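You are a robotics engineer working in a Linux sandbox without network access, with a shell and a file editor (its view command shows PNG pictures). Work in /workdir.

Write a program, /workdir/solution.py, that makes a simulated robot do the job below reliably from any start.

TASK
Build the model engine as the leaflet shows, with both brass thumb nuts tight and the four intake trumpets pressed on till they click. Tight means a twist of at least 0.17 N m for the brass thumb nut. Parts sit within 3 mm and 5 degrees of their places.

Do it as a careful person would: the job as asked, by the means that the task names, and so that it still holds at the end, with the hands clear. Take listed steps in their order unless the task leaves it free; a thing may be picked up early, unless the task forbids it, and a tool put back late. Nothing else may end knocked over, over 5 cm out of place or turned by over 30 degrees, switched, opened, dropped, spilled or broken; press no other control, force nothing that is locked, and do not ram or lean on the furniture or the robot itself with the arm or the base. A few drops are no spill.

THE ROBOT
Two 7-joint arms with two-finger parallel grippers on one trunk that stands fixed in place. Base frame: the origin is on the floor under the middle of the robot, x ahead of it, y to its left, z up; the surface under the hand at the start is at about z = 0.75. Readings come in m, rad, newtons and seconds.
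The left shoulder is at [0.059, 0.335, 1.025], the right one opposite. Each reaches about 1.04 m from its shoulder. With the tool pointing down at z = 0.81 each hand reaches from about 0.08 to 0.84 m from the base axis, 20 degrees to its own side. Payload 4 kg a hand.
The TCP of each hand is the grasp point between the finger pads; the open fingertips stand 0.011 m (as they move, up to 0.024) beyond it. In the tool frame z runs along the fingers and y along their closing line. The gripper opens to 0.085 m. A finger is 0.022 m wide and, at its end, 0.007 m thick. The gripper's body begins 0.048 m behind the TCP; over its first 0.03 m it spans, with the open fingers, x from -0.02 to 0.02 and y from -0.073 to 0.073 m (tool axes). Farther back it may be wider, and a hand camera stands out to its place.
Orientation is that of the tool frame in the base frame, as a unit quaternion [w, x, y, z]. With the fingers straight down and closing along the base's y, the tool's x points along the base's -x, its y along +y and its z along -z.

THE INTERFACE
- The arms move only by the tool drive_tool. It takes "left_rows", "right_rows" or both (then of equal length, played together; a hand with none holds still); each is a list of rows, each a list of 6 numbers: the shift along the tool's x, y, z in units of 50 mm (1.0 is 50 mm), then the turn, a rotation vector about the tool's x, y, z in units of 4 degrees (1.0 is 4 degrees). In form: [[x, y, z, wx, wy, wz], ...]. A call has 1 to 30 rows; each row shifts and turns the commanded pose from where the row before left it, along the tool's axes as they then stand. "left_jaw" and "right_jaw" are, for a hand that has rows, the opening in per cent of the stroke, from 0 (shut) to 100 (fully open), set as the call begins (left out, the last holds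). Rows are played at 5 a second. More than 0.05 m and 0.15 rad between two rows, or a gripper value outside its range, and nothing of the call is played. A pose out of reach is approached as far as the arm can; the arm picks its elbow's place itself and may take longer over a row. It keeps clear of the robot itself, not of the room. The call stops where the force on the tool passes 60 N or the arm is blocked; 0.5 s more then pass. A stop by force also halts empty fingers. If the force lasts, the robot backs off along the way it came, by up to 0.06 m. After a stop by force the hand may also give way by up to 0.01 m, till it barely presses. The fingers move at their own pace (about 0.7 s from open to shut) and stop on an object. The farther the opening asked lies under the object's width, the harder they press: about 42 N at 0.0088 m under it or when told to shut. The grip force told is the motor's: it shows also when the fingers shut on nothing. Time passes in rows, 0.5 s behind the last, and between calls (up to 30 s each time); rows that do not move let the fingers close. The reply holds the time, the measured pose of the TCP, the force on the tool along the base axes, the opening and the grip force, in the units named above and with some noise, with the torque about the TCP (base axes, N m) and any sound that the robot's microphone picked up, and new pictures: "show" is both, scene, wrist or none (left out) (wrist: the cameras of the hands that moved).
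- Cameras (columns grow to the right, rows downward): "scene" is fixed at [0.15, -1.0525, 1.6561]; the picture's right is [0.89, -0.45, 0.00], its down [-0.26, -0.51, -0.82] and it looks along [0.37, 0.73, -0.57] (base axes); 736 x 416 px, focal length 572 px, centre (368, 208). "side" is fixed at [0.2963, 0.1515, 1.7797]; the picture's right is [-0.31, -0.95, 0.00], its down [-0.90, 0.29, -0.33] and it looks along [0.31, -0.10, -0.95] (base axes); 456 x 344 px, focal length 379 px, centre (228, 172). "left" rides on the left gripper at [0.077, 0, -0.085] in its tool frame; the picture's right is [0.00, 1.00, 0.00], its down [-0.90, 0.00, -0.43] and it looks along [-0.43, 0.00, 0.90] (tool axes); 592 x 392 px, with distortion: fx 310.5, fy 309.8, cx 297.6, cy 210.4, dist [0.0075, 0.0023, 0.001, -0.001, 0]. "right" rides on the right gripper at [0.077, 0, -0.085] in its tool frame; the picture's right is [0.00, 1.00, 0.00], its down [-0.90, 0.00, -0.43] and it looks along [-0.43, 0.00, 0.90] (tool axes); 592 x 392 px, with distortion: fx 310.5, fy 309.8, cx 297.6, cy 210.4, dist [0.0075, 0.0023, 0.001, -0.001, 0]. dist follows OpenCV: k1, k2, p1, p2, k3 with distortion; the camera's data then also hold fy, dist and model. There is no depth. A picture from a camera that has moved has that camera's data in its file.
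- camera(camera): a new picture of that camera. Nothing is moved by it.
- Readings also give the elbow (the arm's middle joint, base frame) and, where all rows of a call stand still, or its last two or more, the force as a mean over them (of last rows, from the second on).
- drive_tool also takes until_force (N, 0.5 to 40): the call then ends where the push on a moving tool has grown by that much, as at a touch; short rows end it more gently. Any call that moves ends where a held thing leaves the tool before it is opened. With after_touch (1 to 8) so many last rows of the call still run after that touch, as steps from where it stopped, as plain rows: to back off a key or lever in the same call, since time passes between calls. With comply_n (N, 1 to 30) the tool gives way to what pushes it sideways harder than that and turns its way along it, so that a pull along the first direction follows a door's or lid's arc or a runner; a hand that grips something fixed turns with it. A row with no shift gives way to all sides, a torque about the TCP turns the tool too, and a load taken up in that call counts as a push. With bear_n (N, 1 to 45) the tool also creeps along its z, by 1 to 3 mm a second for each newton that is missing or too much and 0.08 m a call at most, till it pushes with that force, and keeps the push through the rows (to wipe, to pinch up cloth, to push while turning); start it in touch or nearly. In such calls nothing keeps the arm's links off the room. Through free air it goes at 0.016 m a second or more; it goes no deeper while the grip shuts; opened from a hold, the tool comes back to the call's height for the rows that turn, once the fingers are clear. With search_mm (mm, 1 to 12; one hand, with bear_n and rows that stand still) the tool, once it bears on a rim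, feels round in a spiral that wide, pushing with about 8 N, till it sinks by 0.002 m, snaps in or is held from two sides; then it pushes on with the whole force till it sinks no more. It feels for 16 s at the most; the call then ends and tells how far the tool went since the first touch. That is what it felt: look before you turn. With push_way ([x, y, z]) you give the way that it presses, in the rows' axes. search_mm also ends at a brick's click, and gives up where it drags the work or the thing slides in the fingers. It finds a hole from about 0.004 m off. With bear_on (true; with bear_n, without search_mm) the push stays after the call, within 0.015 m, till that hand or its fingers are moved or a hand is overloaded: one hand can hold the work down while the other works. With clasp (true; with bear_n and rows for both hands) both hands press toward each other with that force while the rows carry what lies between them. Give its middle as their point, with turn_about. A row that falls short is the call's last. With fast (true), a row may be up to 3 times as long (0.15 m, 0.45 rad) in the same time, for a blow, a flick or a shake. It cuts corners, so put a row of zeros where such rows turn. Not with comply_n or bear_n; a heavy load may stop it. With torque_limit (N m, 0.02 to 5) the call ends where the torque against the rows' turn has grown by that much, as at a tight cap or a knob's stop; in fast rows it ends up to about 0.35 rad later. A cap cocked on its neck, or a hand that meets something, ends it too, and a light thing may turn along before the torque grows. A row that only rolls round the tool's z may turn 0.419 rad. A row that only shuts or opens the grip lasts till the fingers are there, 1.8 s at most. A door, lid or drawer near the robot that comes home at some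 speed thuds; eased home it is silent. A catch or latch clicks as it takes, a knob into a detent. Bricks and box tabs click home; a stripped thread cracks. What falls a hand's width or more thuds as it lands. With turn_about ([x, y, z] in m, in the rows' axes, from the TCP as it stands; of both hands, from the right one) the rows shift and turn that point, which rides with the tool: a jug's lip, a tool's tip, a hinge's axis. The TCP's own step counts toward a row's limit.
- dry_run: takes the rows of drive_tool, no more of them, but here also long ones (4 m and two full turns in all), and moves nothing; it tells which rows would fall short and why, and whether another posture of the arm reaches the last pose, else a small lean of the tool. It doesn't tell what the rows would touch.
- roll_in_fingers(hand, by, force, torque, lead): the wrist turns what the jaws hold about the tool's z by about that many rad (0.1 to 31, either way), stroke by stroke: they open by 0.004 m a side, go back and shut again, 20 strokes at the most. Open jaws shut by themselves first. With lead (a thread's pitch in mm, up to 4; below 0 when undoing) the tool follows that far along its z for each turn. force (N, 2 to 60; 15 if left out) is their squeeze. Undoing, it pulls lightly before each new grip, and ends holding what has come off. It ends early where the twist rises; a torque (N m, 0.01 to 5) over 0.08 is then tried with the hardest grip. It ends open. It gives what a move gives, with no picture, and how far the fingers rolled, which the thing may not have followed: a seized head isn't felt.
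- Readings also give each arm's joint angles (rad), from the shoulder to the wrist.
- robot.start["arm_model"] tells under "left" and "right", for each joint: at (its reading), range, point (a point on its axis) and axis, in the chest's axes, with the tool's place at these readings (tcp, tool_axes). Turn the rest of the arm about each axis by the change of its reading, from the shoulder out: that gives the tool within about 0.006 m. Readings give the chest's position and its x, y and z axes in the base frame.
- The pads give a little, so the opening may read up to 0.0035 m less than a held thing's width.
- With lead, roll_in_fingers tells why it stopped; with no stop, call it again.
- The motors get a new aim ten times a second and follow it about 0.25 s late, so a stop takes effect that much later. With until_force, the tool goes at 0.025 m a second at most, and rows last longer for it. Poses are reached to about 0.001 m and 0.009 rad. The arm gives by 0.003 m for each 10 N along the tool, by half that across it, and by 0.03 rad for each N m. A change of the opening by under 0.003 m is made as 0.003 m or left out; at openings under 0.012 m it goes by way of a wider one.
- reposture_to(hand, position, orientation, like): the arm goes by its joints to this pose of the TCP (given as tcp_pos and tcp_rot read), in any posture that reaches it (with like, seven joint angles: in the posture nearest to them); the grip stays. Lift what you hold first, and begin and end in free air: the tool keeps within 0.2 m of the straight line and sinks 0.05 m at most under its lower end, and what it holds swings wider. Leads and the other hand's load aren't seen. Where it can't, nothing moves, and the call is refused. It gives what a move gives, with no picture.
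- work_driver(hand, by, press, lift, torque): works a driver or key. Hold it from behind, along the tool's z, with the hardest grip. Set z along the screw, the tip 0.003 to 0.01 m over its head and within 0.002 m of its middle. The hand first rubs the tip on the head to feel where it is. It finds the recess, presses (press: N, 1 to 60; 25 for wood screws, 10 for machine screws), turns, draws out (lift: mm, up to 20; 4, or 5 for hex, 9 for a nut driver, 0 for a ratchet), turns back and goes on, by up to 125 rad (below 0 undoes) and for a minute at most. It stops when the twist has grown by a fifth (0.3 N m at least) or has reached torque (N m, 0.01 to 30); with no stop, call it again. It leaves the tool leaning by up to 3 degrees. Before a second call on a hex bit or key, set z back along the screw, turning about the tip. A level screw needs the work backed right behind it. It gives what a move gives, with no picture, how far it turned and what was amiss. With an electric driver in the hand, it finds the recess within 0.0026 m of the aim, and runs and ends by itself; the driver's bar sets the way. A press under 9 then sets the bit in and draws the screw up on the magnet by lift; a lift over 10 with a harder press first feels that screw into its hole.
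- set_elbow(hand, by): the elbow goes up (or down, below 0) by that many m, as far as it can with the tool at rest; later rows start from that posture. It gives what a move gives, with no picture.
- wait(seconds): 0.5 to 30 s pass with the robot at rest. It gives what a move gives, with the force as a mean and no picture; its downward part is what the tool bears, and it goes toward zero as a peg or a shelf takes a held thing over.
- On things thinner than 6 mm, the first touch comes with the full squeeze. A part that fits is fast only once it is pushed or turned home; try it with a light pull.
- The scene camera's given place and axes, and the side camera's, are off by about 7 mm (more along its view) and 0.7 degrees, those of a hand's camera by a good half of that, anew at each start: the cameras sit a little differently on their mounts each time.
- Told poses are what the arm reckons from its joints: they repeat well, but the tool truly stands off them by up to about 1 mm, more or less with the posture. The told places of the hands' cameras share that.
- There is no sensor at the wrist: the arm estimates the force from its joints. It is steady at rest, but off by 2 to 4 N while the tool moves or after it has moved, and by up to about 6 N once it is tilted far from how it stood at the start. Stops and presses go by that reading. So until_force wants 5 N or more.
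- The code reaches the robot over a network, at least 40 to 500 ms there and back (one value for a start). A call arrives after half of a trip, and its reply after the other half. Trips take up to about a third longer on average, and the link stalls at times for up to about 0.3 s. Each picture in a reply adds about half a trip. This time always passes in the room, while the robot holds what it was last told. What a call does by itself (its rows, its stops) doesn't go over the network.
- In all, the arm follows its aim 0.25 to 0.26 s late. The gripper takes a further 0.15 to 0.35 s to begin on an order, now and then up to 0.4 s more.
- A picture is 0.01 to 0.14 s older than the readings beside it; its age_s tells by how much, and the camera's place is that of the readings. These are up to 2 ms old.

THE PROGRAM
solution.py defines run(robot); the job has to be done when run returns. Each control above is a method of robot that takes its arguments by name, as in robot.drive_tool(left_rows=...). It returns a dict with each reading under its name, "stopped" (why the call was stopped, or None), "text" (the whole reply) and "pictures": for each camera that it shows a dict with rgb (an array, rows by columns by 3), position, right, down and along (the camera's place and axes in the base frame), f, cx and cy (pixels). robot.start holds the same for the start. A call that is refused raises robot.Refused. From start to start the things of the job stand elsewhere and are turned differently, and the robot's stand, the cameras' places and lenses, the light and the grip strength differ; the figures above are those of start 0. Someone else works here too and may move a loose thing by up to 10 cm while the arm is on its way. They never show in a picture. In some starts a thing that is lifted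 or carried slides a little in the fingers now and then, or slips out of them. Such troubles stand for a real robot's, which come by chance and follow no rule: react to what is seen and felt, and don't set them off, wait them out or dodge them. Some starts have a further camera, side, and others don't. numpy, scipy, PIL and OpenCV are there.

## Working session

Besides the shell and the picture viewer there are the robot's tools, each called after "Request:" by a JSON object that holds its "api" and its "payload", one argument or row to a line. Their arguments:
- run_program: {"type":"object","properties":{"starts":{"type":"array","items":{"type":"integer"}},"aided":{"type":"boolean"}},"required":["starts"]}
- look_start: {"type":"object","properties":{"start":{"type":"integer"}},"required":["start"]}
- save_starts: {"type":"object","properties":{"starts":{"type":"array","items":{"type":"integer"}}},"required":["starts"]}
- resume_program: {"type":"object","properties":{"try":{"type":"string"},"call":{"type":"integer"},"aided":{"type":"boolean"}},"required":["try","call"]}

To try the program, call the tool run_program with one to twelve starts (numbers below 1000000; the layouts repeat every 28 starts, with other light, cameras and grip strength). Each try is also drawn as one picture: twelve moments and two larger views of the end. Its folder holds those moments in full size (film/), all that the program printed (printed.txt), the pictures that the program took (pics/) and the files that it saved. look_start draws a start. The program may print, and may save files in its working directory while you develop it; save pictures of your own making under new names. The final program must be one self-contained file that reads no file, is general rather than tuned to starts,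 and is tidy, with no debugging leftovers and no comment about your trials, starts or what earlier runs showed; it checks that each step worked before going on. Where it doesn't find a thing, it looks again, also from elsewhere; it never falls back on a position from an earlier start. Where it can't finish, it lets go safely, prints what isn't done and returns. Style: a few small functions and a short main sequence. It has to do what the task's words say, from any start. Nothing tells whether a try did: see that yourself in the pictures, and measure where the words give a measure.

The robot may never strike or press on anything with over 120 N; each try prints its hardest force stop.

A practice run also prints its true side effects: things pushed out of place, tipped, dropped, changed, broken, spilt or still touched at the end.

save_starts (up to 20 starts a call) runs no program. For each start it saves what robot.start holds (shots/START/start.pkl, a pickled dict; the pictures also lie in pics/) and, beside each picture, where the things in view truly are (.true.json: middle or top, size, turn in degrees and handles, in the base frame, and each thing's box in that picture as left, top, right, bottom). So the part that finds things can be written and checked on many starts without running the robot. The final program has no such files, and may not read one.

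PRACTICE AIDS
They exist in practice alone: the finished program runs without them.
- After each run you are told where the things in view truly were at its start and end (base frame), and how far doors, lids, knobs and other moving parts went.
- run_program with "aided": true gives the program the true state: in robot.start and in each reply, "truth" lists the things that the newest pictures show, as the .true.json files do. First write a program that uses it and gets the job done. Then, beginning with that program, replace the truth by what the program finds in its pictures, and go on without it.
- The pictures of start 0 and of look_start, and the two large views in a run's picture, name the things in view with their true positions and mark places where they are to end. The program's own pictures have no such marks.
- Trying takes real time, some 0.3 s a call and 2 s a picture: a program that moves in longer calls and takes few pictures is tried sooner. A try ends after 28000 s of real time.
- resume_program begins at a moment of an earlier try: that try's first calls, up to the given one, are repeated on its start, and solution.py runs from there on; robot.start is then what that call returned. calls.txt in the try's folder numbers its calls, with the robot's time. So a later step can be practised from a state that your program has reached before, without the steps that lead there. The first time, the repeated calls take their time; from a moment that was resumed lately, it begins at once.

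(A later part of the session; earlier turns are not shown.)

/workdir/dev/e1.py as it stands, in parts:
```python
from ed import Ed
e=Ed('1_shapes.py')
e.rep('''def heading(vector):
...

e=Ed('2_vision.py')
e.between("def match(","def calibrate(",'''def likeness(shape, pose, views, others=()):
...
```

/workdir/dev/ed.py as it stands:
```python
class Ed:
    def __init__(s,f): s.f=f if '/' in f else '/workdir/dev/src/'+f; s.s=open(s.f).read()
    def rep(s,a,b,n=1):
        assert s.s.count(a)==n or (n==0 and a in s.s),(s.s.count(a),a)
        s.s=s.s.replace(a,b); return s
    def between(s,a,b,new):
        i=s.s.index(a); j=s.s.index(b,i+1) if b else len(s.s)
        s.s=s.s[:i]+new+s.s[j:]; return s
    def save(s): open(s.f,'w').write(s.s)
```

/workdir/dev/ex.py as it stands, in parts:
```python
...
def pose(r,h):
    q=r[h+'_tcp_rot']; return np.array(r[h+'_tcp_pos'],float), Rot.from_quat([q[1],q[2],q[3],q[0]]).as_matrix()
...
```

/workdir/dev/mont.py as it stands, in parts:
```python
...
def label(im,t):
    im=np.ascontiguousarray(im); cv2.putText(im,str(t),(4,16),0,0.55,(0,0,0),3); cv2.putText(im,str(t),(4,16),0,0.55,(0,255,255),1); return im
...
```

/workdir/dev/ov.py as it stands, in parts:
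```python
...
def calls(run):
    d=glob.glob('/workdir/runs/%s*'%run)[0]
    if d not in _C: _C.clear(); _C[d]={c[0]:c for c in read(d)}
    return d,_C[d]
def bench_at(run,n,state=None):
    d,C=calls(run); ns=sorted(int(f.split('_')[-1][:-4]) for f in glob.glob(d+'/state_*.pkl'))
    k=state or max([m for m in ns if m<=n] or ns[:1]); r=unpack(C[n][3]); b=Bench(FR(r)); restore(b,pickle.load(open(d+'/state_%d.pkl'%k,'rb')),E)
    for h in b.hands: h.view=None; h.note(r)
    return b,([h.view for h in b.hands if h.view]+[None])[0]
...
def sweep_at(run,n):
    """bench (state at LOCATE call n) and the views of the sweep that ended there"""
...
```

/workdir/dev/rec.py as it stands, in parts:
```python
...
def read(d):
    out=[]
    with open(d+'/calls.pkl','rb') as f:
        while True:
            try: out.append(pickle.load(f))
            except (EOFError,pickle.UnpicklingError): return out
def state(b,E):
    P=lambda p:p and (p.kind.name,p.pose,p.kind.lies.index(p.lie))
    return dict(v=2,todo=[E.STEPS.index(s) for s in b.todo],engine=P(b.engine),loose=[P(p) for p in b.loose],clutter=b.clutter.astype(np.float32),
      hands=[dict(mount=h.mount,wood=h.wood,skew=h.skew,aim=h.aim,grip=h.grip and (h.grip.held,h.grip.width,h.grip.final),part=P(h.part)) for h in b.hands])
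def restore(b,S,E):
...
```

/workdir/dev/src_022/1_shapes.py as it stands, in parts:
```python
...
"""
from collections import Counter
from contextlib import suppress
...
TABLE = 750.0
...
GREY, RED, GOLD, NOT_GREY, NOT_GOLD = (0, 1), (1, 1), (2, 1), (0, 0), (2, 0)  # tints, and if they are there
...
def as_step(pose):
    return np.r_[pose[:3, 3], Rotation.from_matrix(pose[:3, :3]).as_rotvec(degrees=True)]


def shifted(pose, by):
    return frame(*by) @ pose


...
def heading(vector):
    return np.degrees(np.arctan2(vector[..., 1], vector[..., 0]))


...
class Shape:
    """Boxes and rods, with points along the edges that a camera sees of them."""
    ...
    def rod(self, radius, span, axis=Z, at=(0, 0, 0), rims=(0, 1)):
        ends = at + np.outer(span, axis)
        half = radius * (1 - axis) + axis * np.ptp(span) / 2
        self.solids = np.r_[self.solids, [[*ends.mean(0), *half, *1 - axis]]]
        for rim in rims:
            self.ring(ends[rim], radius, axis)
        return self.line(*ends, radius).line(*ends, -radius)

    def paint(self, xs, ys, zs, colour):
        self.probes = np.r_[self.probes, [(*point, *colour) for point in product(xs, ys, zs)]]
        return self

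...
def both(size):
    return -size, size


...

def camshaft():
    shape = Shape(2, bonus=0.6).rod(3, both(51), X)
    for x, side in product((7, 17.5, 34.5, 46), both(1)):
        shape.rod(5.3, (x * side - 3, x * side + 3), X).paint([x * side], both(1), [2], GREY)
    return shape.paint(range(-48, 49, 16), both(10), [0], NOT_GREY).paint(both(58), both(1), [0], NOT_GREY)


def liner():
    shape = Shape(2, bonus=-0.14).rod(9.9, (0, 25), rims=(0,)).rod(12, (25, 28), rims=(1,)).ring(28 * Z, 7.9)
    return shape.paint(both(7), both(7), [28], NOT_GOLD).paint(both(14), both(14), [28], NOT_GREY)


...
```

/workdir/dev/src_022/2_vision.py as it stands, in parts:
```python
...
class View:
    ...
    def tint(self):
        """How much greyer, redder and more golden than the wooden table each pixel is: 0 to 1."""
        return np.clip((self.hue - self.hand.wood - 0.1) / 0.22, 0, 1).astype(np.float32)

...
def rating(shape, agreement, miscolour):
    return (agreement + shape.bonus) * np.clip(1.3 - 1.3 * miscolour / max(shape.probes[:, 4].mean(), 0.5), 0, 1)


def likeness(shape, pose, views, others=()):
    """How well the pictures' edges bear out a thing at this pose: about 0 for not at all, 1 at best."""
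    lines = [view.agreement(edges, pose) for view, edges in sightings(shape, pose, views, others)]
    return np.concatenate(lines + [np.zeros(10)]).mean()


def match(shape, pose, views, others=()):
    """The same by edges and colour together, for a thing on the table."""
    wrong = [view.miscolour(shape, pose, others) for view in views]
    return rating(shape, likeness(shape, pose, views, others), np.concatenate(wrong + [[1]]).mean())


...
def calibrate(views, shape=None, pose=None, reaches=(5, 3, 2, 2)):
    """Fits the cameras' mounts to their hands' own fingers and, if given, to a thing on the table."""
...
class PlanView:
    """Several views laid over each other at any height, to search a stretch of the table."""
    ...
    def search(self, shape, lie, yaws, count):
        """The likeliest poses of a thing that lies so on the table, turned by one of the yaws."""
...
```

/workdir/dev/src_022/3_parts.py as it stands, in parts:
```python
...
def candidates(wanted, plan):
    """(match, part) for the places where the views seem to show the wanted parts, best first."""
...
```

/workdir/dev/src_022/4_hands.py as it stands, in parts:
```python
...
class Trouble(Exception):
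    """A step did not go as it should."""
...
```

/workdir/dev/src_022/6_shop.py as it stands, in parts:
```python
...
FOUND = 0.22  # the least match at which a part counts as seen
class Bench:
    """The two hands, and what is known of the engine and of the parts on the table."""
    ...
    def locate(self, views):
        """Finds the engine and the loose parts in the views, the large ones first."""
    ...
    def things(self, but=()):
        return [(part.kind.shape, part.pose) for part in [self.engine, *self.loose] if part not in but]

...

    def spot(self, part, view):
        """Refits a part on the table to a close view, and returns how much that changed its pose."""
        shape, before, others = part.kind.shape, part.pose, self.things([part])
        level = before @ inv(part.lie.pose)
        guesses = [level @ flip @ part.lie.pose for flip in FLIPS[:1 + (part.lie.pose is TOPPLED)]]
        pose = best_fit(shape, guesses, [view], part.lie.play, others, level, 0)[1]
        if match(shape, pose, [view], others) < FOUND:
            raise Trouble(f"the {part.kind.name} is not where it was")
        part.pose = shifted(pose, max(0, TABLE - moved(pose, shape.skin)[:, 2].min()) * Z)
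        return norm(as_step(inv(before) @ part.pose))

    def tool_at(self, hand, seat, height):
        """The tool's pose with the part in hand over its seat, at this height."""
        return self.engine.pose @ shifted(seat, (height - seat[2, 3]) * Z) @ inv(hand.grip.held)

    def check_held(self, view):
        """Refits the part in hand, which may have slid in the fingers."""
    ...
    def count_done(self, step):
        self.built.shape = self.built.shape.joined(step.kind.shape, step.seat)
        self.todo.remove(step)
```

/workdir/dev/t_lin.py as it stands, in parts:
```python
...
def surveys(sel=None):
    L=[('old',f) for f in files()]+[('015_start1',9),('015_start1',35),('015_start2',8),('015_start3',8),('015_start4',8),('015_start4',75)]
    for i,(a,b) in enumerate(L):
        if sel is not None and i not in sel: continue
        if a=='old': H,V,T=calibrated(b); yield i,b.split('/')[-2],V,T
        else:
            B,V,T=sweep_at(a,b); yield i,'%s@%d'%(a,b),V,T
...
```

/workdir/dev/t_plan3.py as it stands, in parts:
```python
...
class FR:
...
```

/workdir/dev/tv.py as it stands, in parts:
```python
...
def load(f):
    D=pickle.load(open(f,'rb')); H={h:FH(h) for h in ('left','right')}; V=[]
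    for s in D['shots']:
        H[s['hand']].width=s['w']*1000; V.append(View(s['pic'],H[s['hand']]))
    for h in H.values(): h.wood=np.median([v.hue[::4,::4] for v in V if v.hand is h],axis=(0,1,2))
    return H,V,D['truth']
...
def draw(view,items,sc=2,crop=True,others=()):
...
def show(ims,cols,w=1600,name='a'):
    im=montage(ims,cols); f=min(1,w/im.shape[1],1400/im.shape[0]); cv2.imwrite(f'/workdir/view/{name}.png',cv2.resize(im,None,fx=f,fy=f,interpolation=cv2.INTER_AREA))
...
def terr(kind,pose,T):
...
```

```bash
cd /workdir/dev; python - <<'E'
from ed import Ed
e=Ed('1_shapes.py')
e.between('''    return shape.paint(range(-48, 49, 16), both(10), [0], NOT_GREY)''','''

def liner''','''    shape.paint(both(49), both(2), [0], GREY).paint(both(56), (-3, 0, 3), [0], NOT_GREY)
    return shape.paint(range(-48, 49, 16), both(10), [0], NOT_GREY)
''')
e.rep('from collections import Counter','import re\nfrom collections import Counter').save()
e=Ed('6_shop.py')
e.between('    def spot(self','    def tool_at(','''    def spot(self, part, view):
        """Refits a part on the table to a close view, and returns how much that changed its pose."""
        shape, before, others = part.kind.shape, part.pose, self.things([part])
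        x, y = before[:2, 3]
        ends = (0, 180) if part.lie.pose is TOPPLED else (0,)
        yaws = [end + yaw for end in ends for yaw in range(-12, 13, 2)] if len(part.lie.yaws) > 1 else ends
        plan = PlanView([view], (x - 30, x + 30, y - 30, y + 30), others)
        guesses = [before] + plan.search(shape, shifted(before, (-x, -y, -TABLE)), yaws, 4)
        poses = [fit(shape, guess, [view], ON_TABLE, others, np.eye(4), (5, 3, 2, 2)) for guess in guesses]
        scores = [max(match(shape, pose, [view], others), likeness(shape, pose, [view], others) - 0.2) for pose in poses]
        if max(scores) < FOUND:
            raise Trouble(f"the {part.kind.name} is not where it was")
        part.pose = poses[np.argmax(scores)]
        return norm(as_step(inv(before) @ part.pose))

''').save()
E
cat > t_spot.py <<'E'
from ov import *
import re
for run in sys.argv[2:]:
    d,C=calls(run); L=open(d+'/log.txt').read().split('\n'); plan=None
    for l in L:
        if 'PLAN' in l: plan=l
        if ('  spot' in l or '!! spot' in l):
            n=int(l.split()[0]); name=re.search(r'PLAN (.*?) [lr] cost',plan).group(1); at=np.array(re.search(r'from \[(.*?)\]',plan).group(1).split(),float)
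            if sys.argv[1]!='all' and not any(s in name for s in sys.argv[1].split(',')): continue
            b,v=bench_at(run,n); p=min([p for p in b.loose if p.kind.name==name],key=lambda p:norm(p.pose[:2,3]-at[:2])); P0=p.pose
            t=time.process_time()
            try: b.spot(p,v); o=b.things([p]); s='lik %.0f m %.0f %s at %s'%(100*likeness(p.kind.shape,p.pose,[v],o),100*match(p.kind.shape,p.pose,[v],o),np.round(as_step(inv(P0)@p.pose),1),np.round(p.pose[:3,3]-(0,0,750),1))
            except Trouble as e: s='TROUBLE'
            print(run[-2:],n,name[-8:],'| old',l[11:70].strip(),'| new',s,'%.1fs'%(time.process_time()-t))
E
python t_spot.py shaft,trumpet,nut 022_start30 022_start31 022_start37 022_start39
```

```text
30 11 ankshaft | old spot 58/58 m 98 [-0.1 -1.4 0.1 -0.0 0.4 0.3] | new lik 58 m 98 [-0.1 -1.4  0.1  0.   0.   0.3] at [723.    4.   25.2] 0.5s
30 127 camshaft | old spot 24/24 m 84 [2.6 1.5 -3.4 -0.0 -2.1 2.1] | new lik 19 m 75 [ 6.7  3.   0.   0.   0.  -0.3] at [685.6  16.2  19.6] 0.4s
30 160 humb nut | old spot 76/76 m 76 [-0.7 -1.7 -0.0 0.0 -0.0 -0.0] | new lik 77 m 77 [-0.7 -1.7 -0.   0.  -0.   0.1] at [ 505.  -153.3   -0.1] 0.3s
30 184 humb nut | old spot 77/77 m 77 [-0.8 0.9 0.0 -0.0 0.0 -0.0] | new lik 78 m 78 [-0.8  0.9  0.  -0.   0.  -0.1] at [ 370.3 -148.7   -0.1] 0.3s
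30 205  trumpet | old spot 78/34/78 m 53 [-0.1 -0.7 -0.2 -0.1 -0.0 0.0] | new lik 78 m 54 [-0.1 -0.7 -0.1 -0.1 -0.   0. ] at [627.9  93.4   9. ] 0.3s
30 216  trumpet | old spot 73/73 m 35 [-0.9 1.2 0.0 0.0 -0.0 0.0] | new lik 75 m 35 [-0.8  1.2  0.   0.   0.  -2.2] at [441.3 200.5   0. ] 0.3s
30 235  trumpet | old spot 79/53/79 m 79 [-0.1 0.5 -2.4 0.3 0.0 -0.0] | new lik 79 m 79 [-0.1  0.5 -2.4  0.3  0.  -0. ] at [ 673.7 -273.1    8.9] 0.3s
30 247  trumpet | old spot 67/35/67 m 67 [0.1 0.8 2.3 0.4 0.0 -0.0] | new lik 68 m 68 [ 0.1  0.8  2.3  0.4  0.  -0. ] at [ 449.9 -215.8    9.2] 0.3s
30 258  trumpet | old spot 72/72 m 47 [0.4 0.7 0.0 0.0 0.0 0.0] | new lik 73 m 48 [0.4 0.7 0.  0.  0.  0.4] at [439.6 200.7   0. ] 0.3s
30 279  trumpet | old spot 36/32/36 m 35 [-0.0 3.0 -1.3 1.2 0.0 -0.1] | new lik 37 m 37 [-0.   0.5 -1.3  2.9  0.  -0.1] at [ 742.7 -317.     9.2] 0.3s
30 291  trumpet | old spot 24/74/74 m 63 [1.7 -0.2 40.2 -179.0 0.0 7.8] | new lik 74 m 64 [-0.1 -0.  -0.1  0.   0.  -0. ] at [430.5 183.1   9.3] 0.3s
30 293  trumpet | old spot 67/52/67 m 67 [-0.1 0.9 -0.1 -0.1 0.0 0.0] | new lik 67 m 67 [-0.2  0.9 -0.1 -0.1 -0.   0. ] at [429.7 183.6   9.2] 0.3s
30 305  trumpet | old spot 67/67 m 36 [0.3 -0.7 0.0 0.0 -0.0 -0.0] | new lik 68 m 38 [ 0.4 -0.7 -0.   0.  -0.   0. ] at [540.5 240.7  -0. ] 0.3s
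30 328  trumpet | old spot 61/41/61 m 61 [0.1 1.3 1.6 0.3 0.0 -0.0] | new lik 62 m 62 [ 0.1  1.3  1.6  0.3  0.  -0. ] at [ 710.3 -114.9    8.9] 0.3s
30 340  trumpet | old !! spot the intake trumpet is not where it was [75.8 29.0 | new lik 76 m 22 [-0.1 -0.1 -1.2 -0.  -0.   0. ] at [451.  219.3   9.3] 0.3s
30 352  trumpet | old spot 75/31/75 m 50 [-0.1 -0.2 -0.5 -0.4 0.0 0.0] | new lik 75 m 50 [-0.1 -0.2 -0.5 -0.4  0.   0. ] at [451.4 220.1   9.1] 0.3s
30 364  trumpet | old spot 71/71 m 40 [0.1 0.7 0.0 -0.0 0.0 -0.0] | new lik 72 m 41 [ 0.1  0.7  0.  -0.   0.  -0.2] at [540.7 239.9   0. ] 0.3s
31 11 camshaft | old spot 25/25 m 85 [1.2 0.8 -0.7 0.0 -1.0 0.3] | new lik 25 m 85 [-0.   0.8 -0.   0.   0.   0.2] at [507.1  76.2   7.3] 0.3s
31 23 ankshaft | old spot 59/59 m 64 [1.0 -0.6 1.3 0.0 0.5 0.3] | new lik 60 m 63 [ 1.4 -0.3  0.3 -0.   0.   0.1] at [742.8 -39.9  21.9] 0.4s
31 166 camshaft | old spot 24/24 m 84 [-0.6 0.2 1.2 0.0 0.9 0.2] | new lik 23 m 83 [-0.1  0.2  0.   0.   0.   0.2] at [374.1 -37.7   5.1] 0.4s
31 207 humb nut | old spot 79/79 m 79 [-0.4 0.0 -0.0 -0.0 0.0 0.0] | new lik 80 m 80 [-0.4  0.  -0.  -0.   0.   0.2] at [454.7 -90.   -0.2] 0.3s
31 232 humb nut | old !! spot the thumb nut is not where it was [68.6 68.6] [0. | new lik 69 m 0 [-0.3 -1.   0.  -0.   0.  -0. ] at [ 636.6 -253.9   -0.2] 0.3s
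31 244 humb nut | old !! spot the thumb nut is not where it was [70.9 70.9] [5. | new lik 71 m 5 [-0.   0.1 -0.  -0.   0.  -0. ] at [ 636.7 -253.6    0. ] 0.3s
31 264 humb nut | old !! spot the thumb nut is not where it was [69.4 69.4] [1. | new lik 70 m 1 [-0.9  0.1  0.  -0.   0.   0. ] at [ 635.8 -253.3   -0.1] 0.3s
31 284 humb nut | old !! spot the thumb nut is not where it was [69.1 69.1] [0. | new lik 69 m 0 [-0.5 -0.1  0.  -0.   0.   0. ] at [ 636.2 -253.6   -0.1] 0.3s
31 312 humb nut | old !! spot the thumb nut is not where it was [71.2 71.2] [0. | new lik 71 m 0 [-0.2 -0.4  0.  -0.   0.   0. ] at [ 636.4 -253.8   -0.3] 0.3s
31 340 humb nut | old !! spot the thumb nut is not where it was [71.9 71.9] [0. | new lik 72 m 0 [-0.4 -0.1  0.  -0.   0.   0. ] at [ 636.3 -253.4   -0.2] 0.3s
37 12 camshaft | old spot 20/20 m 56 [2.9 -0.8 -0.3 -0.0 -2.0 0.9] | new lik 21 m 64 [ 0.5 -0.4 -0.   0.   0.  -0.1] at [672.8 123.5   7.2] 0.4s
37 28 ankshaft | old spot 14/14 m 33 [-4.4 3.0 -0.6 -0.0 4.7 2.0] | new lik 35 m 75 [-4.2 -5.2  0.  -0.  -0.   5.6] at [733.6  66.7  24.7] 0.5s
37 148 camshaft | old spot 4/4 m 26 [0.6 -1.1 0.2 0.0 1.6 -1.2] | new lik 9 m 57 [12.6 -5.7  0.   0.  -0.  -1.8] at [398.6 293.8   6.5] 0.4s
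37 220 humb nut | old spot 63/63 m 63 [-1.1 -0.0 -0.0 -0.0 -0.0 -0.0] | new lik 63 m 63 [-1.1 -0.  -0.  -0.  -0.   0.2] at [ 684.  -185.3   -0.2] 0.3s
37 233 humb nut | old spot 77/77 m 77 [-0.3 -0.4 0.0 -0.0 0.0 -0.0] | new lik 78 m 78 [-0.3 -0.4  0.  -0.   0.   0.1] at [459.5   0.2   0. ] 0.3s
37 279 humb nut | old spot 75/75 m 75 [-1.2 0.6 0.0 -0.0 0.0 -0.0] | new lik 75 m 75 [-1.2  0.6  0.  -0.   0.  -0.3] at [693.8 -75.7  -0.3] 0.2s
37 291 humb nut | old spot 79/79 m 79 [0.2 -0.6 0.0 0.0 0.0 -0.0] | new lik 80 m 80 [ 0.2 -0.6 -0.   0.   0.   0. ] at [440.6   0.3  -0. ] 0.3s
37 367 humb nut | old spot 75/75 m 75 [1.2 -0.0 0.0 0.0 -0.0 -0.0] | new lik 76 m 76 [ 1.2 -0.   0.   0.  -0.   0.1] at [440.  201.2   0. ] 0.3s
37 452 humb nut | old spot 75/75 m 75 [0.9 -0.4 0.0 0.0 -0.0 -0.0] | new lik 75 m 75 [ 0.9 -0.4  0.   0.  -0.  -0.2] at [440.4 200.9   0. ] 0.2s
37 539 humb nut | old spot 75/75 m 75 [0.4 -0.6 0.0 0.0 -0.0 -0.0] | new lik 75 m 75 [ 0.4 -0.6  0.   0.  -0.  -0.3] at [440.6 200.4   0. ] 0.2s
39 12 camshaft | old spot 20/20 m 80 [6.5 0.2 1.2 0.0 -3.6 -0.1] | new lik 20 m 80 [-0.2  0.9 -0.   0.  -0.   0. ] at [666.7 154.9   7.3] 0.3s
39 24 ankshaft | old spot 52/52 m 92 [-0.1 -0.7 0.1 -0.0 0.4 -0.0] | new lik 52 m 92 [-0.1 -0.6  0.1 -0.   0.  -0.1] at [753.8 125.9  24.6] 0.4s
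39 147 camshaft | old !! spot the camshaft is not where it was [9.5 9.5] [0.0] | new lik 8 m 55 [-13.2  -4.6  -0.    0.    0.   -1.5] at [417.4 -13.7   6.5] 0.4s
39 159 camshaft | old spot 21/21 m 81 [0.5 0.4 -0.7 0.0 -1.6 -0.5] | new lik 21 m 81 [-0.2  0.4  0.   0.  -0.  -0.2] at [420.9  -8.7   6.6] 0.4s
39 190 humb nut | old spot 77/77 m 77 [-0.5 0.0 -0.0 -0.0 0.0 -0.0] | new lik 78 m 78 [-0.5  0.1 -0.  -0.   0.  -0. ] at [495.  -68.   -0.1] 0.3s
39 219 humb nut | old spot 77/77 m 77 [-0.4 0.1 0.0 -0.0 -0.0 -0.0] | new lik 78 m 78 [-0.4  0.1  0.  -0.  -0.  -0. ] at [578.5 -38.   -0.1] 0.3s
39 245  trumpet | old spot 68/30/68 m 46 [-0.0 0.1 -0.3 -0.3 -0.0 0.0] | new lik 68 m 46 [-0.   0.1 -0.2 -0.3 -0.   0. ] at [ 714.4 -106.4    8.8] 0.3s
39 256  trumpet | old spot 65/65 m 39 [-4.6 0.5 0.0 0.0 -0.0 0.0] | new lik 66 m 38 [-4.7  0.5 -0.   0.  -0.   0. ] at [461.7 204.4  -0. ] 0.3s
39 280  trumpet | old spot 75/31/75 m 23 [0.0 0.3 0.3 0.3 0.0 -0.0] | new lik 75 m 23 [ 0.   0.3  0.3  0.3  0.  -0. ] at [760.2 -38.2   9. ] 0.3s
39 292  trumpet | old spot 67/67 m 39 [-0.2 0.2 0.0 0.0 -0.0 0.0] | new lik 67 m 40 [-0.2  0.2 -0.   0.  -0.  -0. ] at [460.2 200.2  -0. ] 0.3s
39 419  trumpet | old spot 67/67 m 26 [0.5 1.5 0.0 -0.0 0.0 0.0] | new lik 68 m 27 [ 0.5  1.5 -0.   0.   0.   0.1] at [458.5 200.5  -0. ] 0.3s
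39 444  trumpet | old spot 76/33/76 m 76 [-0.1 -1.0 -0.8 -0.1 -0.0 0.0] | new lik 79 m 79 [-0.1 -1.  -0.7 -0.1 -0.   0. ] at [702.7 -27.9   9. ] 0.3s
39 457  trumpet | old spot 62/62 m 43 [-1.1 -0.4 0.0 0.0 0.0 -0.0] | new lik 63 m 43 [-1.1 -0.4 -0.   0.   0.   0. ] at [460.9  -0.7  -0. ] 0.3s
39 479  trumpet | old spot 63/36/63 m 63 [-0.1 -0.4 -1.4 -0.7 0.0 0.0] | new lik 63 m 63 [-0.1 -0.4 -1.4 -0.8  0.   0. ] at [ 819.4 -131.1    9. ] 0.3s
39 491  trumpet | old !! spot the intake trumpet is not where it was [26.8 21.7 | new lik 55 m 55 [-1.9 -3.2 -0.8  0.  -0.  -0. ] at [ 452.3 -220.7    9.2] 0.3s
39 503  trumpet | old spot 53/33/53 m 53 [0.0 0.5 -0.4 -0.3 0.0 0.0] | new lik 54 m 54 [ 0.   0.5 -0.4 -0.2  0.   0. ] at [ 452.1 -220.7    8.8] 0.3s
39 515  trumpet | old spot 66/66 m 42 [2.2 -0.6 0.0 -0.0 0.0 0.0] | new lik 66 m 42 [ 2.2 -0.6 -0.  -0.   0.  -0. ] at [461.6 201.6  -0. ] 0.3s
39 645  trumpet | old !! spot the intake trumpet is not where it was [-4.3 -4.3 | new TROUBLE 0.3s
39 665  trumpet | old spot 57/36/57 m 57 [0.0 0.0 -0.3 -0.1 0.0 0.0] | new lik 57 m 57 [ 0.   0.1 -0.3 -0.1  0.   0. ] at [477.4 210.7   8.8] 0.3s
39 676  trumpet | old spot 66/66 m 44 [-0.2 -0.2 0.0 0.0 0.0 -0.0] | new lik 67 m 45 [-0.2 -0.2 -0.   0.   0.  -0. ] at [400.2 159.7  -0. ] 0.3s
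```

```bash
cd /workdir/dev; cat > t_cam3.py <<'E'
from ov import *
ims=[]
CASES=(('022_start30',127),('022_start31',11),('022_start31',166),('022_start37',12),('022_start37',148),('022_start39',12),('022_start39',147),('022_start39',159))
for run,n in CASES:
    b,v=bench_at(run,n); p=[p for p in b.loose if p.kind is CAMSHAFT][0]; P0=p.pose; b.spot(p,v)
    a=draw(v,[(p.kind.shape,p.pose)],3,False); v.image=np.dstack([v.tint[...,0]*255]*3); c=draw(v,[(p.kind.shape,p.pose)],3,False)
    ims+=[label(a[300:960,780:1000].copy(),run[-2:]+':%d'%n),c[300:960,780:1000]]
show(ims,8,1760)
E
python t_cam3.py
```

```text
(no output)
```

View /workdir/view/a.png

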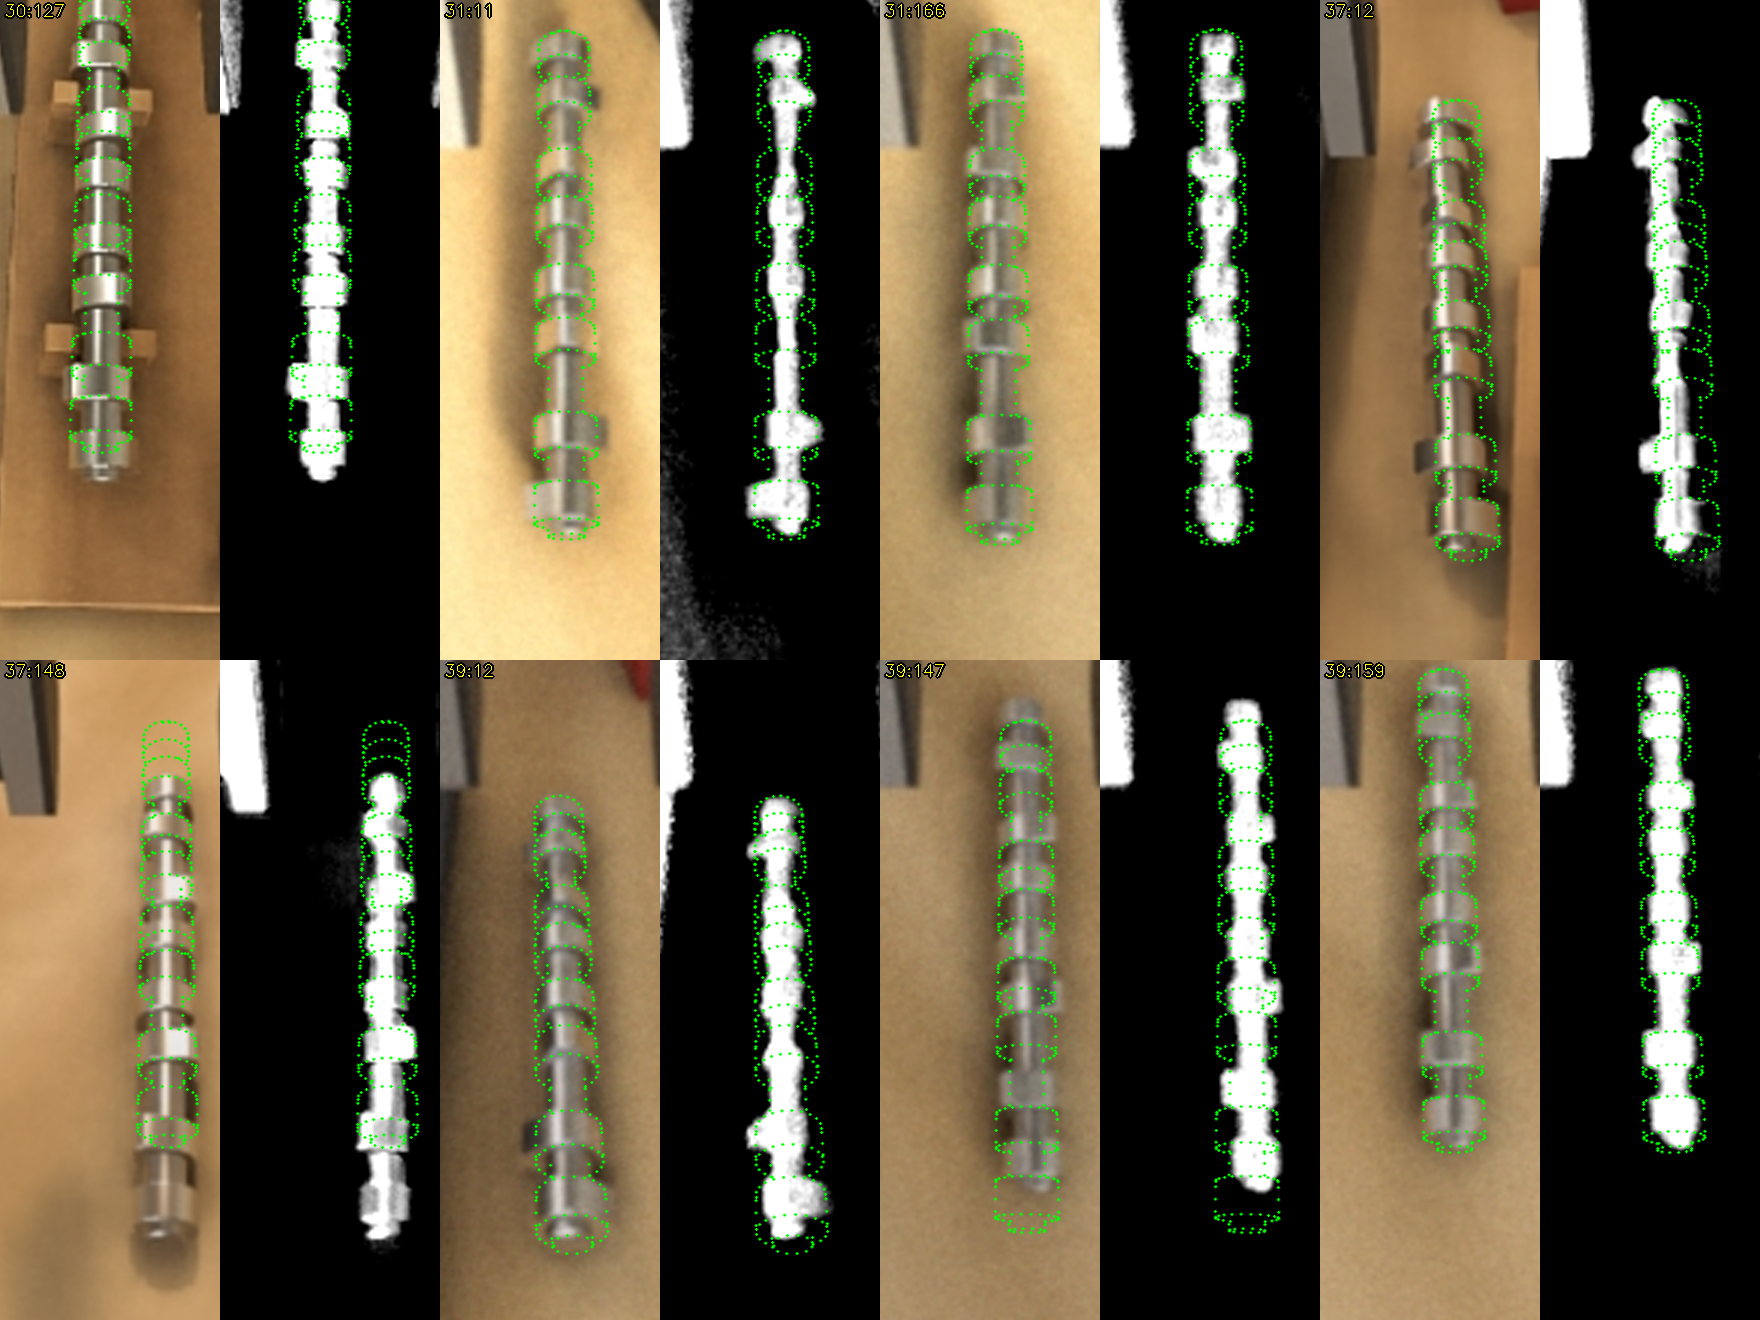

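```bash
cd /workdir/dev; python - <<'E'
from ed import Ed
e=Ed('1_shapes.py')
e.between('def camshaft():','''

def liner''','''def camshaft():
    shape = Shape(2, bonus=0.6).rod(3, both(51), X)
    for x, side in product((7, 17.5, 34.5, 46), both(1)):
        shape.rod(5.3, (x * side - 3, x * side + 3), X).paint([x * side], [0], [0], GREY)
    for x, side in product((0, 1.5, 3), both(1)):
        shape.paint([(50.5 - x) * side], both(1), [0], GREY).paint([(54 + x) * side], both(1), [0], NOT_GREY)
    return shape.paint(range(-48, 49, 16), both(9), [0], NOT_GREY)
''').save()
e=Ed('2_vision.py')
e.rep('np.clip(1.3 - 1.3 * miscolour / max(shape.probes[:, 4].mean(), 0.5), 0, 1)','np.maximum(1.2 - 1.2 * miscolour / max(shape.probes[:, 4].mean(), 0.5), 0)').save()
E
python t_spot.py shaft 022_start30 022_start31 022_start37 022_start39 | cut -c1-14,60-; cat t_loc.py
```

```text
30 11 ankshaft4 0.3] | new lik 58 m 101 [-0.1 -1.4  0.1  0.   0.   0.3] at [723.    4.   25.2] 0.5s
30 127 camshaf.1 2.1] | new lik 19 m 56 [ 0.9  0.2  0.   0.  -0.  -0.5] at [687.5  10.   19.6] 0.5s
31 11 camshaft 0.3] | new lik 25 m 90 [-0.   0.8 -0.   0.   0.   0.2] at [507.1  76.2   7.3] 0.4s
31 23 ankshaft0.3] | new lik 60 m 58 [ 1.4 -0.3  0.3 -0.   0.   0.1] at [742.8 -39.9  21.9] 0.5s
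31 166 camshaf 0.2] | new lik 23 m 89 [-0.1  0.2  0.   0.   0.   0.2] at [374.1 -37.7   5.1] 0.4s
37 12 camshaft.0 0.9] | new lik 12 m 60 [ 5.8  1.9  0.  -0.  -0.   3.1] at [670.1 128.6   7.2] 0.4s
37 28 ankshaft7 2.0] | new lik 35 m 79 [-4.2 -5.2  0.  -0.  -0.   5.6] at [733.6  66.7  24.7] 0.4s
37 148 camshaf1.2] | new lik 3 m 35 [-28.8  -1.8   0.   -0.   -0.  -10.1] at [416.  255.9   6.5] 0.4s
39 12 camshaft-0.1] | new lik 20 m 74 [-0.2  0.9 -0.   0.  -0.   0. ] at [666.7 154.9   7.3] 0.4s
39 24 ankshaft4 -0.0] | new lik 52 m 96 [-0.1 -0.6  0.1 -0.   0.  -0.1] at [753.8 125.9  24.6] 0.5s
39 147 camshafwas [9.5 9.5] [0.0] | new lik 8 m 34 [-13.2  -5.   -0.    0.    0.   -0.7] at [417.7 -13.9   6.5] 0.4s
39 159 camshaf6 -0.5] | new lik 21 m 87 [-0.2  0.4  0.   0.  -0.  -0.2] at [420.9  -8.7   6.6] 0.4s
from t_lin import *
from t_plan3 import FR as FR0
for i,name,V,T in surveys([int(a) for a in sys.argv[1:]] or None):
    b=Bench(FR0()); t=time.time()
    for v in V: v.hand=b.hands[v.hand.name=='right']; vars(v).pop('tint',None)
    b.calibrate(V); t1=time.time()-t
    if i in (14,18):
        for s in STEPS[:1 if i==14 else 3]: b.count_done(s)
    S={}; cand=E.candidates
    def c2(w,*a):
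        r=cand(w,*a)
        for k in w: S[k]=[x for x in r if x[1].kind is k]
        return r
    E.candidates=c2; b.locate(V); E.candidates=cand; o=[]
    for K in KINDS[1:]:
        P=[p for p in [b.engine]+b.loose if p and p.kind is K]; want=sum(s.kind is K for s in b.todo) or int(K is CRANKCASE)
        if not want: continue
        ok=[p for p in P if norm(terr(K,p.pose,T)[0])<5]
        sc=[s for s,p in S[K] if p in ok]; bad=[s for s,p in S[K] if norm(terr(K,p.pose,T)[0])>40]
        o.append('%s %d/%d%s'%(K.name.split()[-1][:3]+K.name[-1],100*min(sc+[9]),100*max(bad+[0]),'' if len(ok)==want else ' MISS(%d of %d,%d false)'%(len(ok),want,len(P)-len(ok))))
    print(i,name,' '.join(o),'eng',terr(CRANKCASE,b.engine.pose,T)[0][:2].round(1),'%.0f+%.0fs'%(t1,time.time()-t-t1),flush=True)
```

```bash
cd /workdir/dev; python - <<'E'
from ed import Ed
e=Ed('6_shop.py')
e.rep('''        x, y = before[:2, 3]
''','''        (x, y), reach = before[:2, 3], 25 + abs(shape.skin).max()
''').rep('(x - 30, x + 30, y - 30, y + 30)','(x - reach, x + reach, y - reach, y + reach)').save()
E
python t_spot.py shaft 022_start30 022_start31 022_start37 022_start39 | sed 's/| old.*| new//'; python t_loc.py
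```

```text
30 11 ankshaft  lik 58 m 101 [-0.1 -1.4  0.1  0.   0.   0.3] at [723.    4.   25.2] 0.5s
30 127 camshaft  lik 38 m 104 [ 0.8  3.1  0.   0.  -0.  -0.2] at [684.7  10.3  19.6] 0.4s
31 11 camshaft  lik 25 m 90 [-0.1  0.8 -0.   0.   0.   0.2] at [507.1  76.2   7.3] 0.4s
31 23 ankshaft  lik 60 m 58 [ 1.4 -0.3  0.2 -0.   0.   0.1] at [742.8 -39.9  21.8] 0.4s
31 166 camshaft  lik 24 m 89 [-0.1  0.2  0.   0.   0.   0.2] at [374.2 -37.7   5.1] 0.4s
37 12 camshaft  lik 25 m 87 [ 0.8  2.1  0.1 -0.  -0.   1. ] at [670.3 123.6   7.2] 0.4s
37 28 ankshaft  lik 55 m 102 [-4.4 -4.2  0.1 -0.   0.   3.8] at [734.7  66.9  24.7] 0.5s
37 148 camshaft  lik 30 m 89 [-4.5 -5.1 -0.   0.   0.  -2.1] at [406.7 278.6   6.5] 0.4s
39 12 camshaft  lik 20 m 74 [-0.2  0.9 -0.   0.  -0.   0. ] at [666.7 154.9   7.3] 0.4s
39 24 ankshaft  lik 52 m 96 [-0.1 -0.6  0.1 -0.   0.  -0.1] at [753.8 125.9  24.6] 0.5s
39 147 camshaft  lik 25 m 90 [-7.2 -5.  -0.   0.   0.  -0.6] at [420.7  -8.7   6.5] 0.4s
39 159 camshaft  lik 21 m 87 [-0.2  0.4  0.   0.  -0.  -0.2] at [420.9  -8.7   6.6] 0.4s
0 006_start0 blok 92/36 covr 74/25 head 59/21 crat 74/25 camt 59/48 trut 67/11 linr 54/15 nutt 77/20 eng [-0.6  0.2] 6+32s
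1 007_start1 blok 86/34 covr 78/0 head 47/13 crat 64/40 camt 61/43 trut 49/15 linr 38/13 nutt 71/23 eng [-0.4  0.3] 5+32s
2 007_start13 blok 83/33 covr 87/0 head 51/18 crat 65/18 camt 53/44 trut 26/15 linr 43/17 nutt 78/26 eng [-0.4 -1.2] 6+36s
3 007_start15 blok 84/38 covr 75/15 head 51/23 crat 70/34 camt 68/46 trut 27/29 linr 54/21 nutt 65/18 eng [ 0.2 -0.3] 6+40s
4 007_start17 blok 90/0 covr 60/0 head 47/22 crat 70/35 camt 74/32 trut 39/12 linr 45/20 nutt 59/18 eng [-0.8 -0.1] 7+36s
5 007_start2 blok 81/41 covr 70/23 head 46/17 crat 78/29 camt 82/43 trut 47/29 linr 49/16 nutt 68/23 eng [0.3 0. ] 5+34s
6 007_start20 blok 86/33 covr 76/0 head 48/19 crat 66/26 camt 76/46 trut 45/15 linr 53/16 nutt 78/28 eng [ 1.  -0.5] 5+31s
7 007_start23 blok 89/0 covr 78/0 head 51/18 crat 65/36 camt 69/49 trut 36/11 linr 46/19 nutt 86/22 eng [ 0.5 -0.2] 5+30s
8 007_start25 blok 93/0 covr 81/27 head 53/18 crat 60/31 camt 47/45 trut 47/11 linr 31/6 nutt 43/21 eng [ 0.2 -0.5] 5+29s
9 007_start26 blok 82/0 covr 83/17 head 52/23 crat 66/33 camt 80/44 trut 46/16 linr 48/18 nutt 38/22 eng [ 1.6 -0.3] 5+30s
10 007_start27 blok 80/40 covr 76/0 head 50/22 crat 73/34 camt 56/40 trut 31/5 linr 47/17 nutt 50/22 eng [-0.  -0.9] 5+36s
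11 007_start3 blok 77/34 covr 73/27 head 51/16 crat 77/37 camt 76/50 trut 42/13 linr 40/12 nutt 71/15 eng [0.5 0.5] 6+36s
12 007_start8 blok 84/0 covr 85/0 head 47/18 crat 74/36 camt 69/45 trut 37/24 linr 36/12 nutt 74/22 eng [1.  0.3] 5+34s
13 015_start1@9 blok 90/34 covr 81/0 head 50/16 crat 74/37 camt 65/46 trut 43/16 linr 42/19 nutt 66/22 eng [-0.2  0.2] 6+35s
Still running in the background as job /tmp/bash_jobs.1000/a833baed496b (pid 5447).
```

```bash
cd /workdir/dev; sleep 200; tail -5 /tmp/bash_jobs.1000/a833baed496b/stdout; cat t_lin.py | head -30
```

```text
14 015_start1@35 blok 87/39 covr 81/0 head 50/18 camt 68/44 trut 48/17 linr 43/12 nutt 70/24 eng [ 0.  -0.3] 5+28s
15 015_start2@8 blok 81/36 covr 71/0 head 47/20 crat 80/31 camt 77/42 trut 44/26 linr 48/13 nutt 55/16 eng [0.1 0. ] 6+35s
16 015_start3@8 blok 76/35 covr 73/0 head 50/14 crat 71/38 camt 75/43 trut 44/17 linr 37/13 nutt 73/16 eng [0.8 0.7] 6+34s
17 015_start4@8 blok 85/39 covr 79/0 head 48/21 crat 78/35 camt 57/43 trut 51/12 linr 41/11 nutt 54/18 eng [-0.9  0.3] 6+35s
18 015_start4@75 covr 82/23 head 48/20 camt 58/43 trut 48/13 linr 40/13 nutt 54/19 eng [-0.5  0.6] 6+27s
from ov import *
def surveys(sel=None):
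    L=[('old',f) for f in files()]+[('015_start1',9),('015_start1',35),('015_start2',8),('015_start3',8),('015_start4',8),('015_start4',75)]
    for i,(a,b) in enumerate(L):
        if sel is not None and i not in sel: continue
        if a=='old': H,V,T=calibrated(b); yield i,b.split('/')[-2],V,T
        else:
            B,V,T=sweep_at(a,b); yield i,'%s@%d'%(a,b),V,T
if __name__=='__main__':
  for i,name,V,T in surveys([int(a) for a in sys.argv[1:]] or None):
    t=time.time(); plan=PlanView(V,BENCH,[])
    sh=liner(); sh.probes=np.array([[7,7,28,1,0],[-7,-7,28,2,0],[7,-7,28,1,0],[-7,7,28,2,0]],float)
    E.rating=lambda shape,a,m:a
    lie=LINER.lies[0]; out=[]
    for r,g in enumerate(plan.search(sh,lie.pose,lie.yaws,30)):
        p=fit(sh,g,V,lie.play,(),g,(5,3,2,2)); d,a,tt=terr(LINER,p,T)
        near=min(T,key=lambda t:norm(np.array(t['centre'][:2])*1000-p[:2,3])); dn=norm(np.array(near['centre'][:2])*1000-p[:2,3])
        mis=np.concatenate([v.miscolour(LINER.shape,p) for v in V]+[[1]]).mean()
        out.append((likeness(sh,p,V),r,'T' if norm(d)<5 else (near['name'][-5:] if dn<60 else '?'),mis))
    out.sort(reverse=True)
    print(i,name,len([t for t in T if 'liner' in t['name']]),' '.join('%s:%d(r%d,m%d)'%(o[2],100*o[0],o[1],100*o[3]) for o in out[:9]),'%.0fs'%(time.time()-t),flush=True)
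```

```bash
cd /workdir/dev; cat > sv.py <<'E'
"""cached surveys: for i,name,b,V,T,shapes in cached(sel)"""
from t_lin import *
from t_plan3 import FR as FR0
import json
def layout_truth(k):
    T={}
    for f in glob.glob('/workdir/shots/%d/pics/*.true.json'%k):
        D=json.load(open(f)); D=D if isinstance(D,list) else D.get('things',D)
        for t in D: T[t['name'],tuple(np.round(t['centre'],3))]=t
    return list(T.values())
NEW=[('022_start30',8),('022_start31',8),('022_start37',9),('022_start39',9)]
def raw(i):
    if i<19: return next(surveys([i]))[1:]
    a,n=NEW[i-19]; B,V,_=sweep_at(a,n); return '%s@%d'%(a,n),V,layout_truth(int(a.split('start')[1])%28)
def cached(sel=None):
    for i in sel or range(19+len(NEW)):
        name,V,T=raw(i); b=Bench(FR0()); f='/workdir/dev/cache/sv%d.pkl'%i
        for v in V: v.hand=b.hands[v.hand.name=='right']; vars(v).pop('tint',None)
        if i in (14,18):
            for s in STEPS[:1 if i==14 else 3]: b.count_done(s)
        if not os.path.exists(f):
            b.calibrate(V); b.locate(V); pickle.dump(state(b,E),open(f,'wb'))
        restore(b,pickle.load(open(f,'rb')),E)
        yield i,name,b,V,T,[(p.kind.shape,p.pose) for p in [b.engine]+b.loose if p.kind not in (CAMSHAFT,TRUMPET,LINER,NUT)]
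E
mkdir -p cache; cat > t_camloc.py <<'E'
from sv import *
for i,name,b,V,T,shapes in cached([int(a) for a in sys.argv[1:]]):
    plan=PlanView(V,BENCH,shapes); out=[]
    for s,p in candidates({CAMSHAFT:1},plan):
        d=terr(CAMSHAFT,p.pose,T)[0]; near=min(T,key=lambda t:norm(np.array(t['centre'][:2])*1000-p.pose[:2,3])); dn=norm(np.array(near['centre'][:2])*1000-p.pose[:2,3])
        out.append('%s:%d(l%d)'%('T%.1f'%norm(d) if norm(d)<20 else (near['name'][-5:] if dn<50 else '%.0f,%.0f,%.0f'%(*p.pose[:2,3],heading(p.pose[:3,0]))),100*s,100*likeness(p.kind.shape,p.pose,V,shapes)))
    print(i,name[-10:],' '.join(out[:5]),flush=True)
E
(python t_camloc.py 0 1 2 3 4 5 6 7 8 9 10 11 > /tmp/o1 2>&1 &  python t_camloc.py 12 13 14 15 16 17 18 19 20 21 22 > /tmp/o2 2>&1; wait; cat /tmp/o1 /tmp/o2)
```

```text
0 006_start0 T0.5:59(l15) T9.6:55(l11) 564,501,115:48(l0) 792,-505,89:42(l8) 574,349,96:39(l1)
1 007_start1 T1.0:61(l7) 651,476,1:43(l10) T10.5:34(l-4) 579,541,84:30(l15) 720,515,56:25(l4)
2 07_start13 T2.8:53(l11) 574,347,97:44(l-1) T8.9:40(l6) 793,-506,91:36(l11) 590,503,84:31(l8)
3 07_start15 T0.4:68(l19) 653,376,1:46(l13) T8.9:43(l6) 575,449,97:42(l-5) 571,447,95:30(l0)
4 07_start17 T0.4:74(l12) T8.6:40(l6) 624,449,96:32(l4) 561,-513,90:27(l13) 621,449,97:25(l-1)
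5 007_start2 T1.3:82(l25) 574,447,97:43(l-3) 619,-350,170:38(l4) 571,446,95:31(l1) 513,-509,91:16(l8)
6 07_start20 T1.6:76(l20) 794,-505,90:46(l11) 791,-506,86:45(l6) T8.9:44(l13) 574,349,97:44(l0)
7 07_start23 T1.4:69(l19) 576,500,96:49(l2) 655,426,-0:41(l10) 572,494,95:39(l5) 547,-419,0:32(l9)
8 07_start25 T4.7:47(l9) 574,348,96:45(l0) 794,-505,92:40(l8) 598,507,78:37(l5) 590,502,84:33(l9)
9 07_start26 T1.7:80(l22) 794,-504,91:44(l6) 573,349,96:42(l-1) 623,-457,1:32(l3) 796,-509,87:27(l4)
10 07_start27 T1.8:56(l10) T9.2:42(l7) 652,375,-0:40(l10) 570,446,95:36(l-3) 570,445,94:30(l4)
11 007_start3 T0.6:76(l18) 575,498,98:50(l0) T9.3:48(l11) 572,496,95:47(l5) 654,427,0:35(l11)
Traceback (most recent call last):
  File "/workdir/dev/t_camloc.py", line 1, in <module>
    from sv import *
  File "/workdir/dev/sv.py", line 2, in <module>
    from t_lin import *
  File "/workdir/dev/t_lin.py", line 1, in <module>
    from ov import *
  File "/workdir/dev/ov.py", line 2, in <module>
    from tv import *
  File "/workdir/dev/tv.py", line 6, in <module>
    CRANKCASE=Kind('crankcase',crankcase(),turned(frame(),3)); KINDS=(CRANKCASE,BLOCK,COVER,HEAD,CRANKSHAFT,CAMSHAFT,TRUMPET,LINER,NUT)
              ^^^^
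NameError: name 'Kind' is not defined
```

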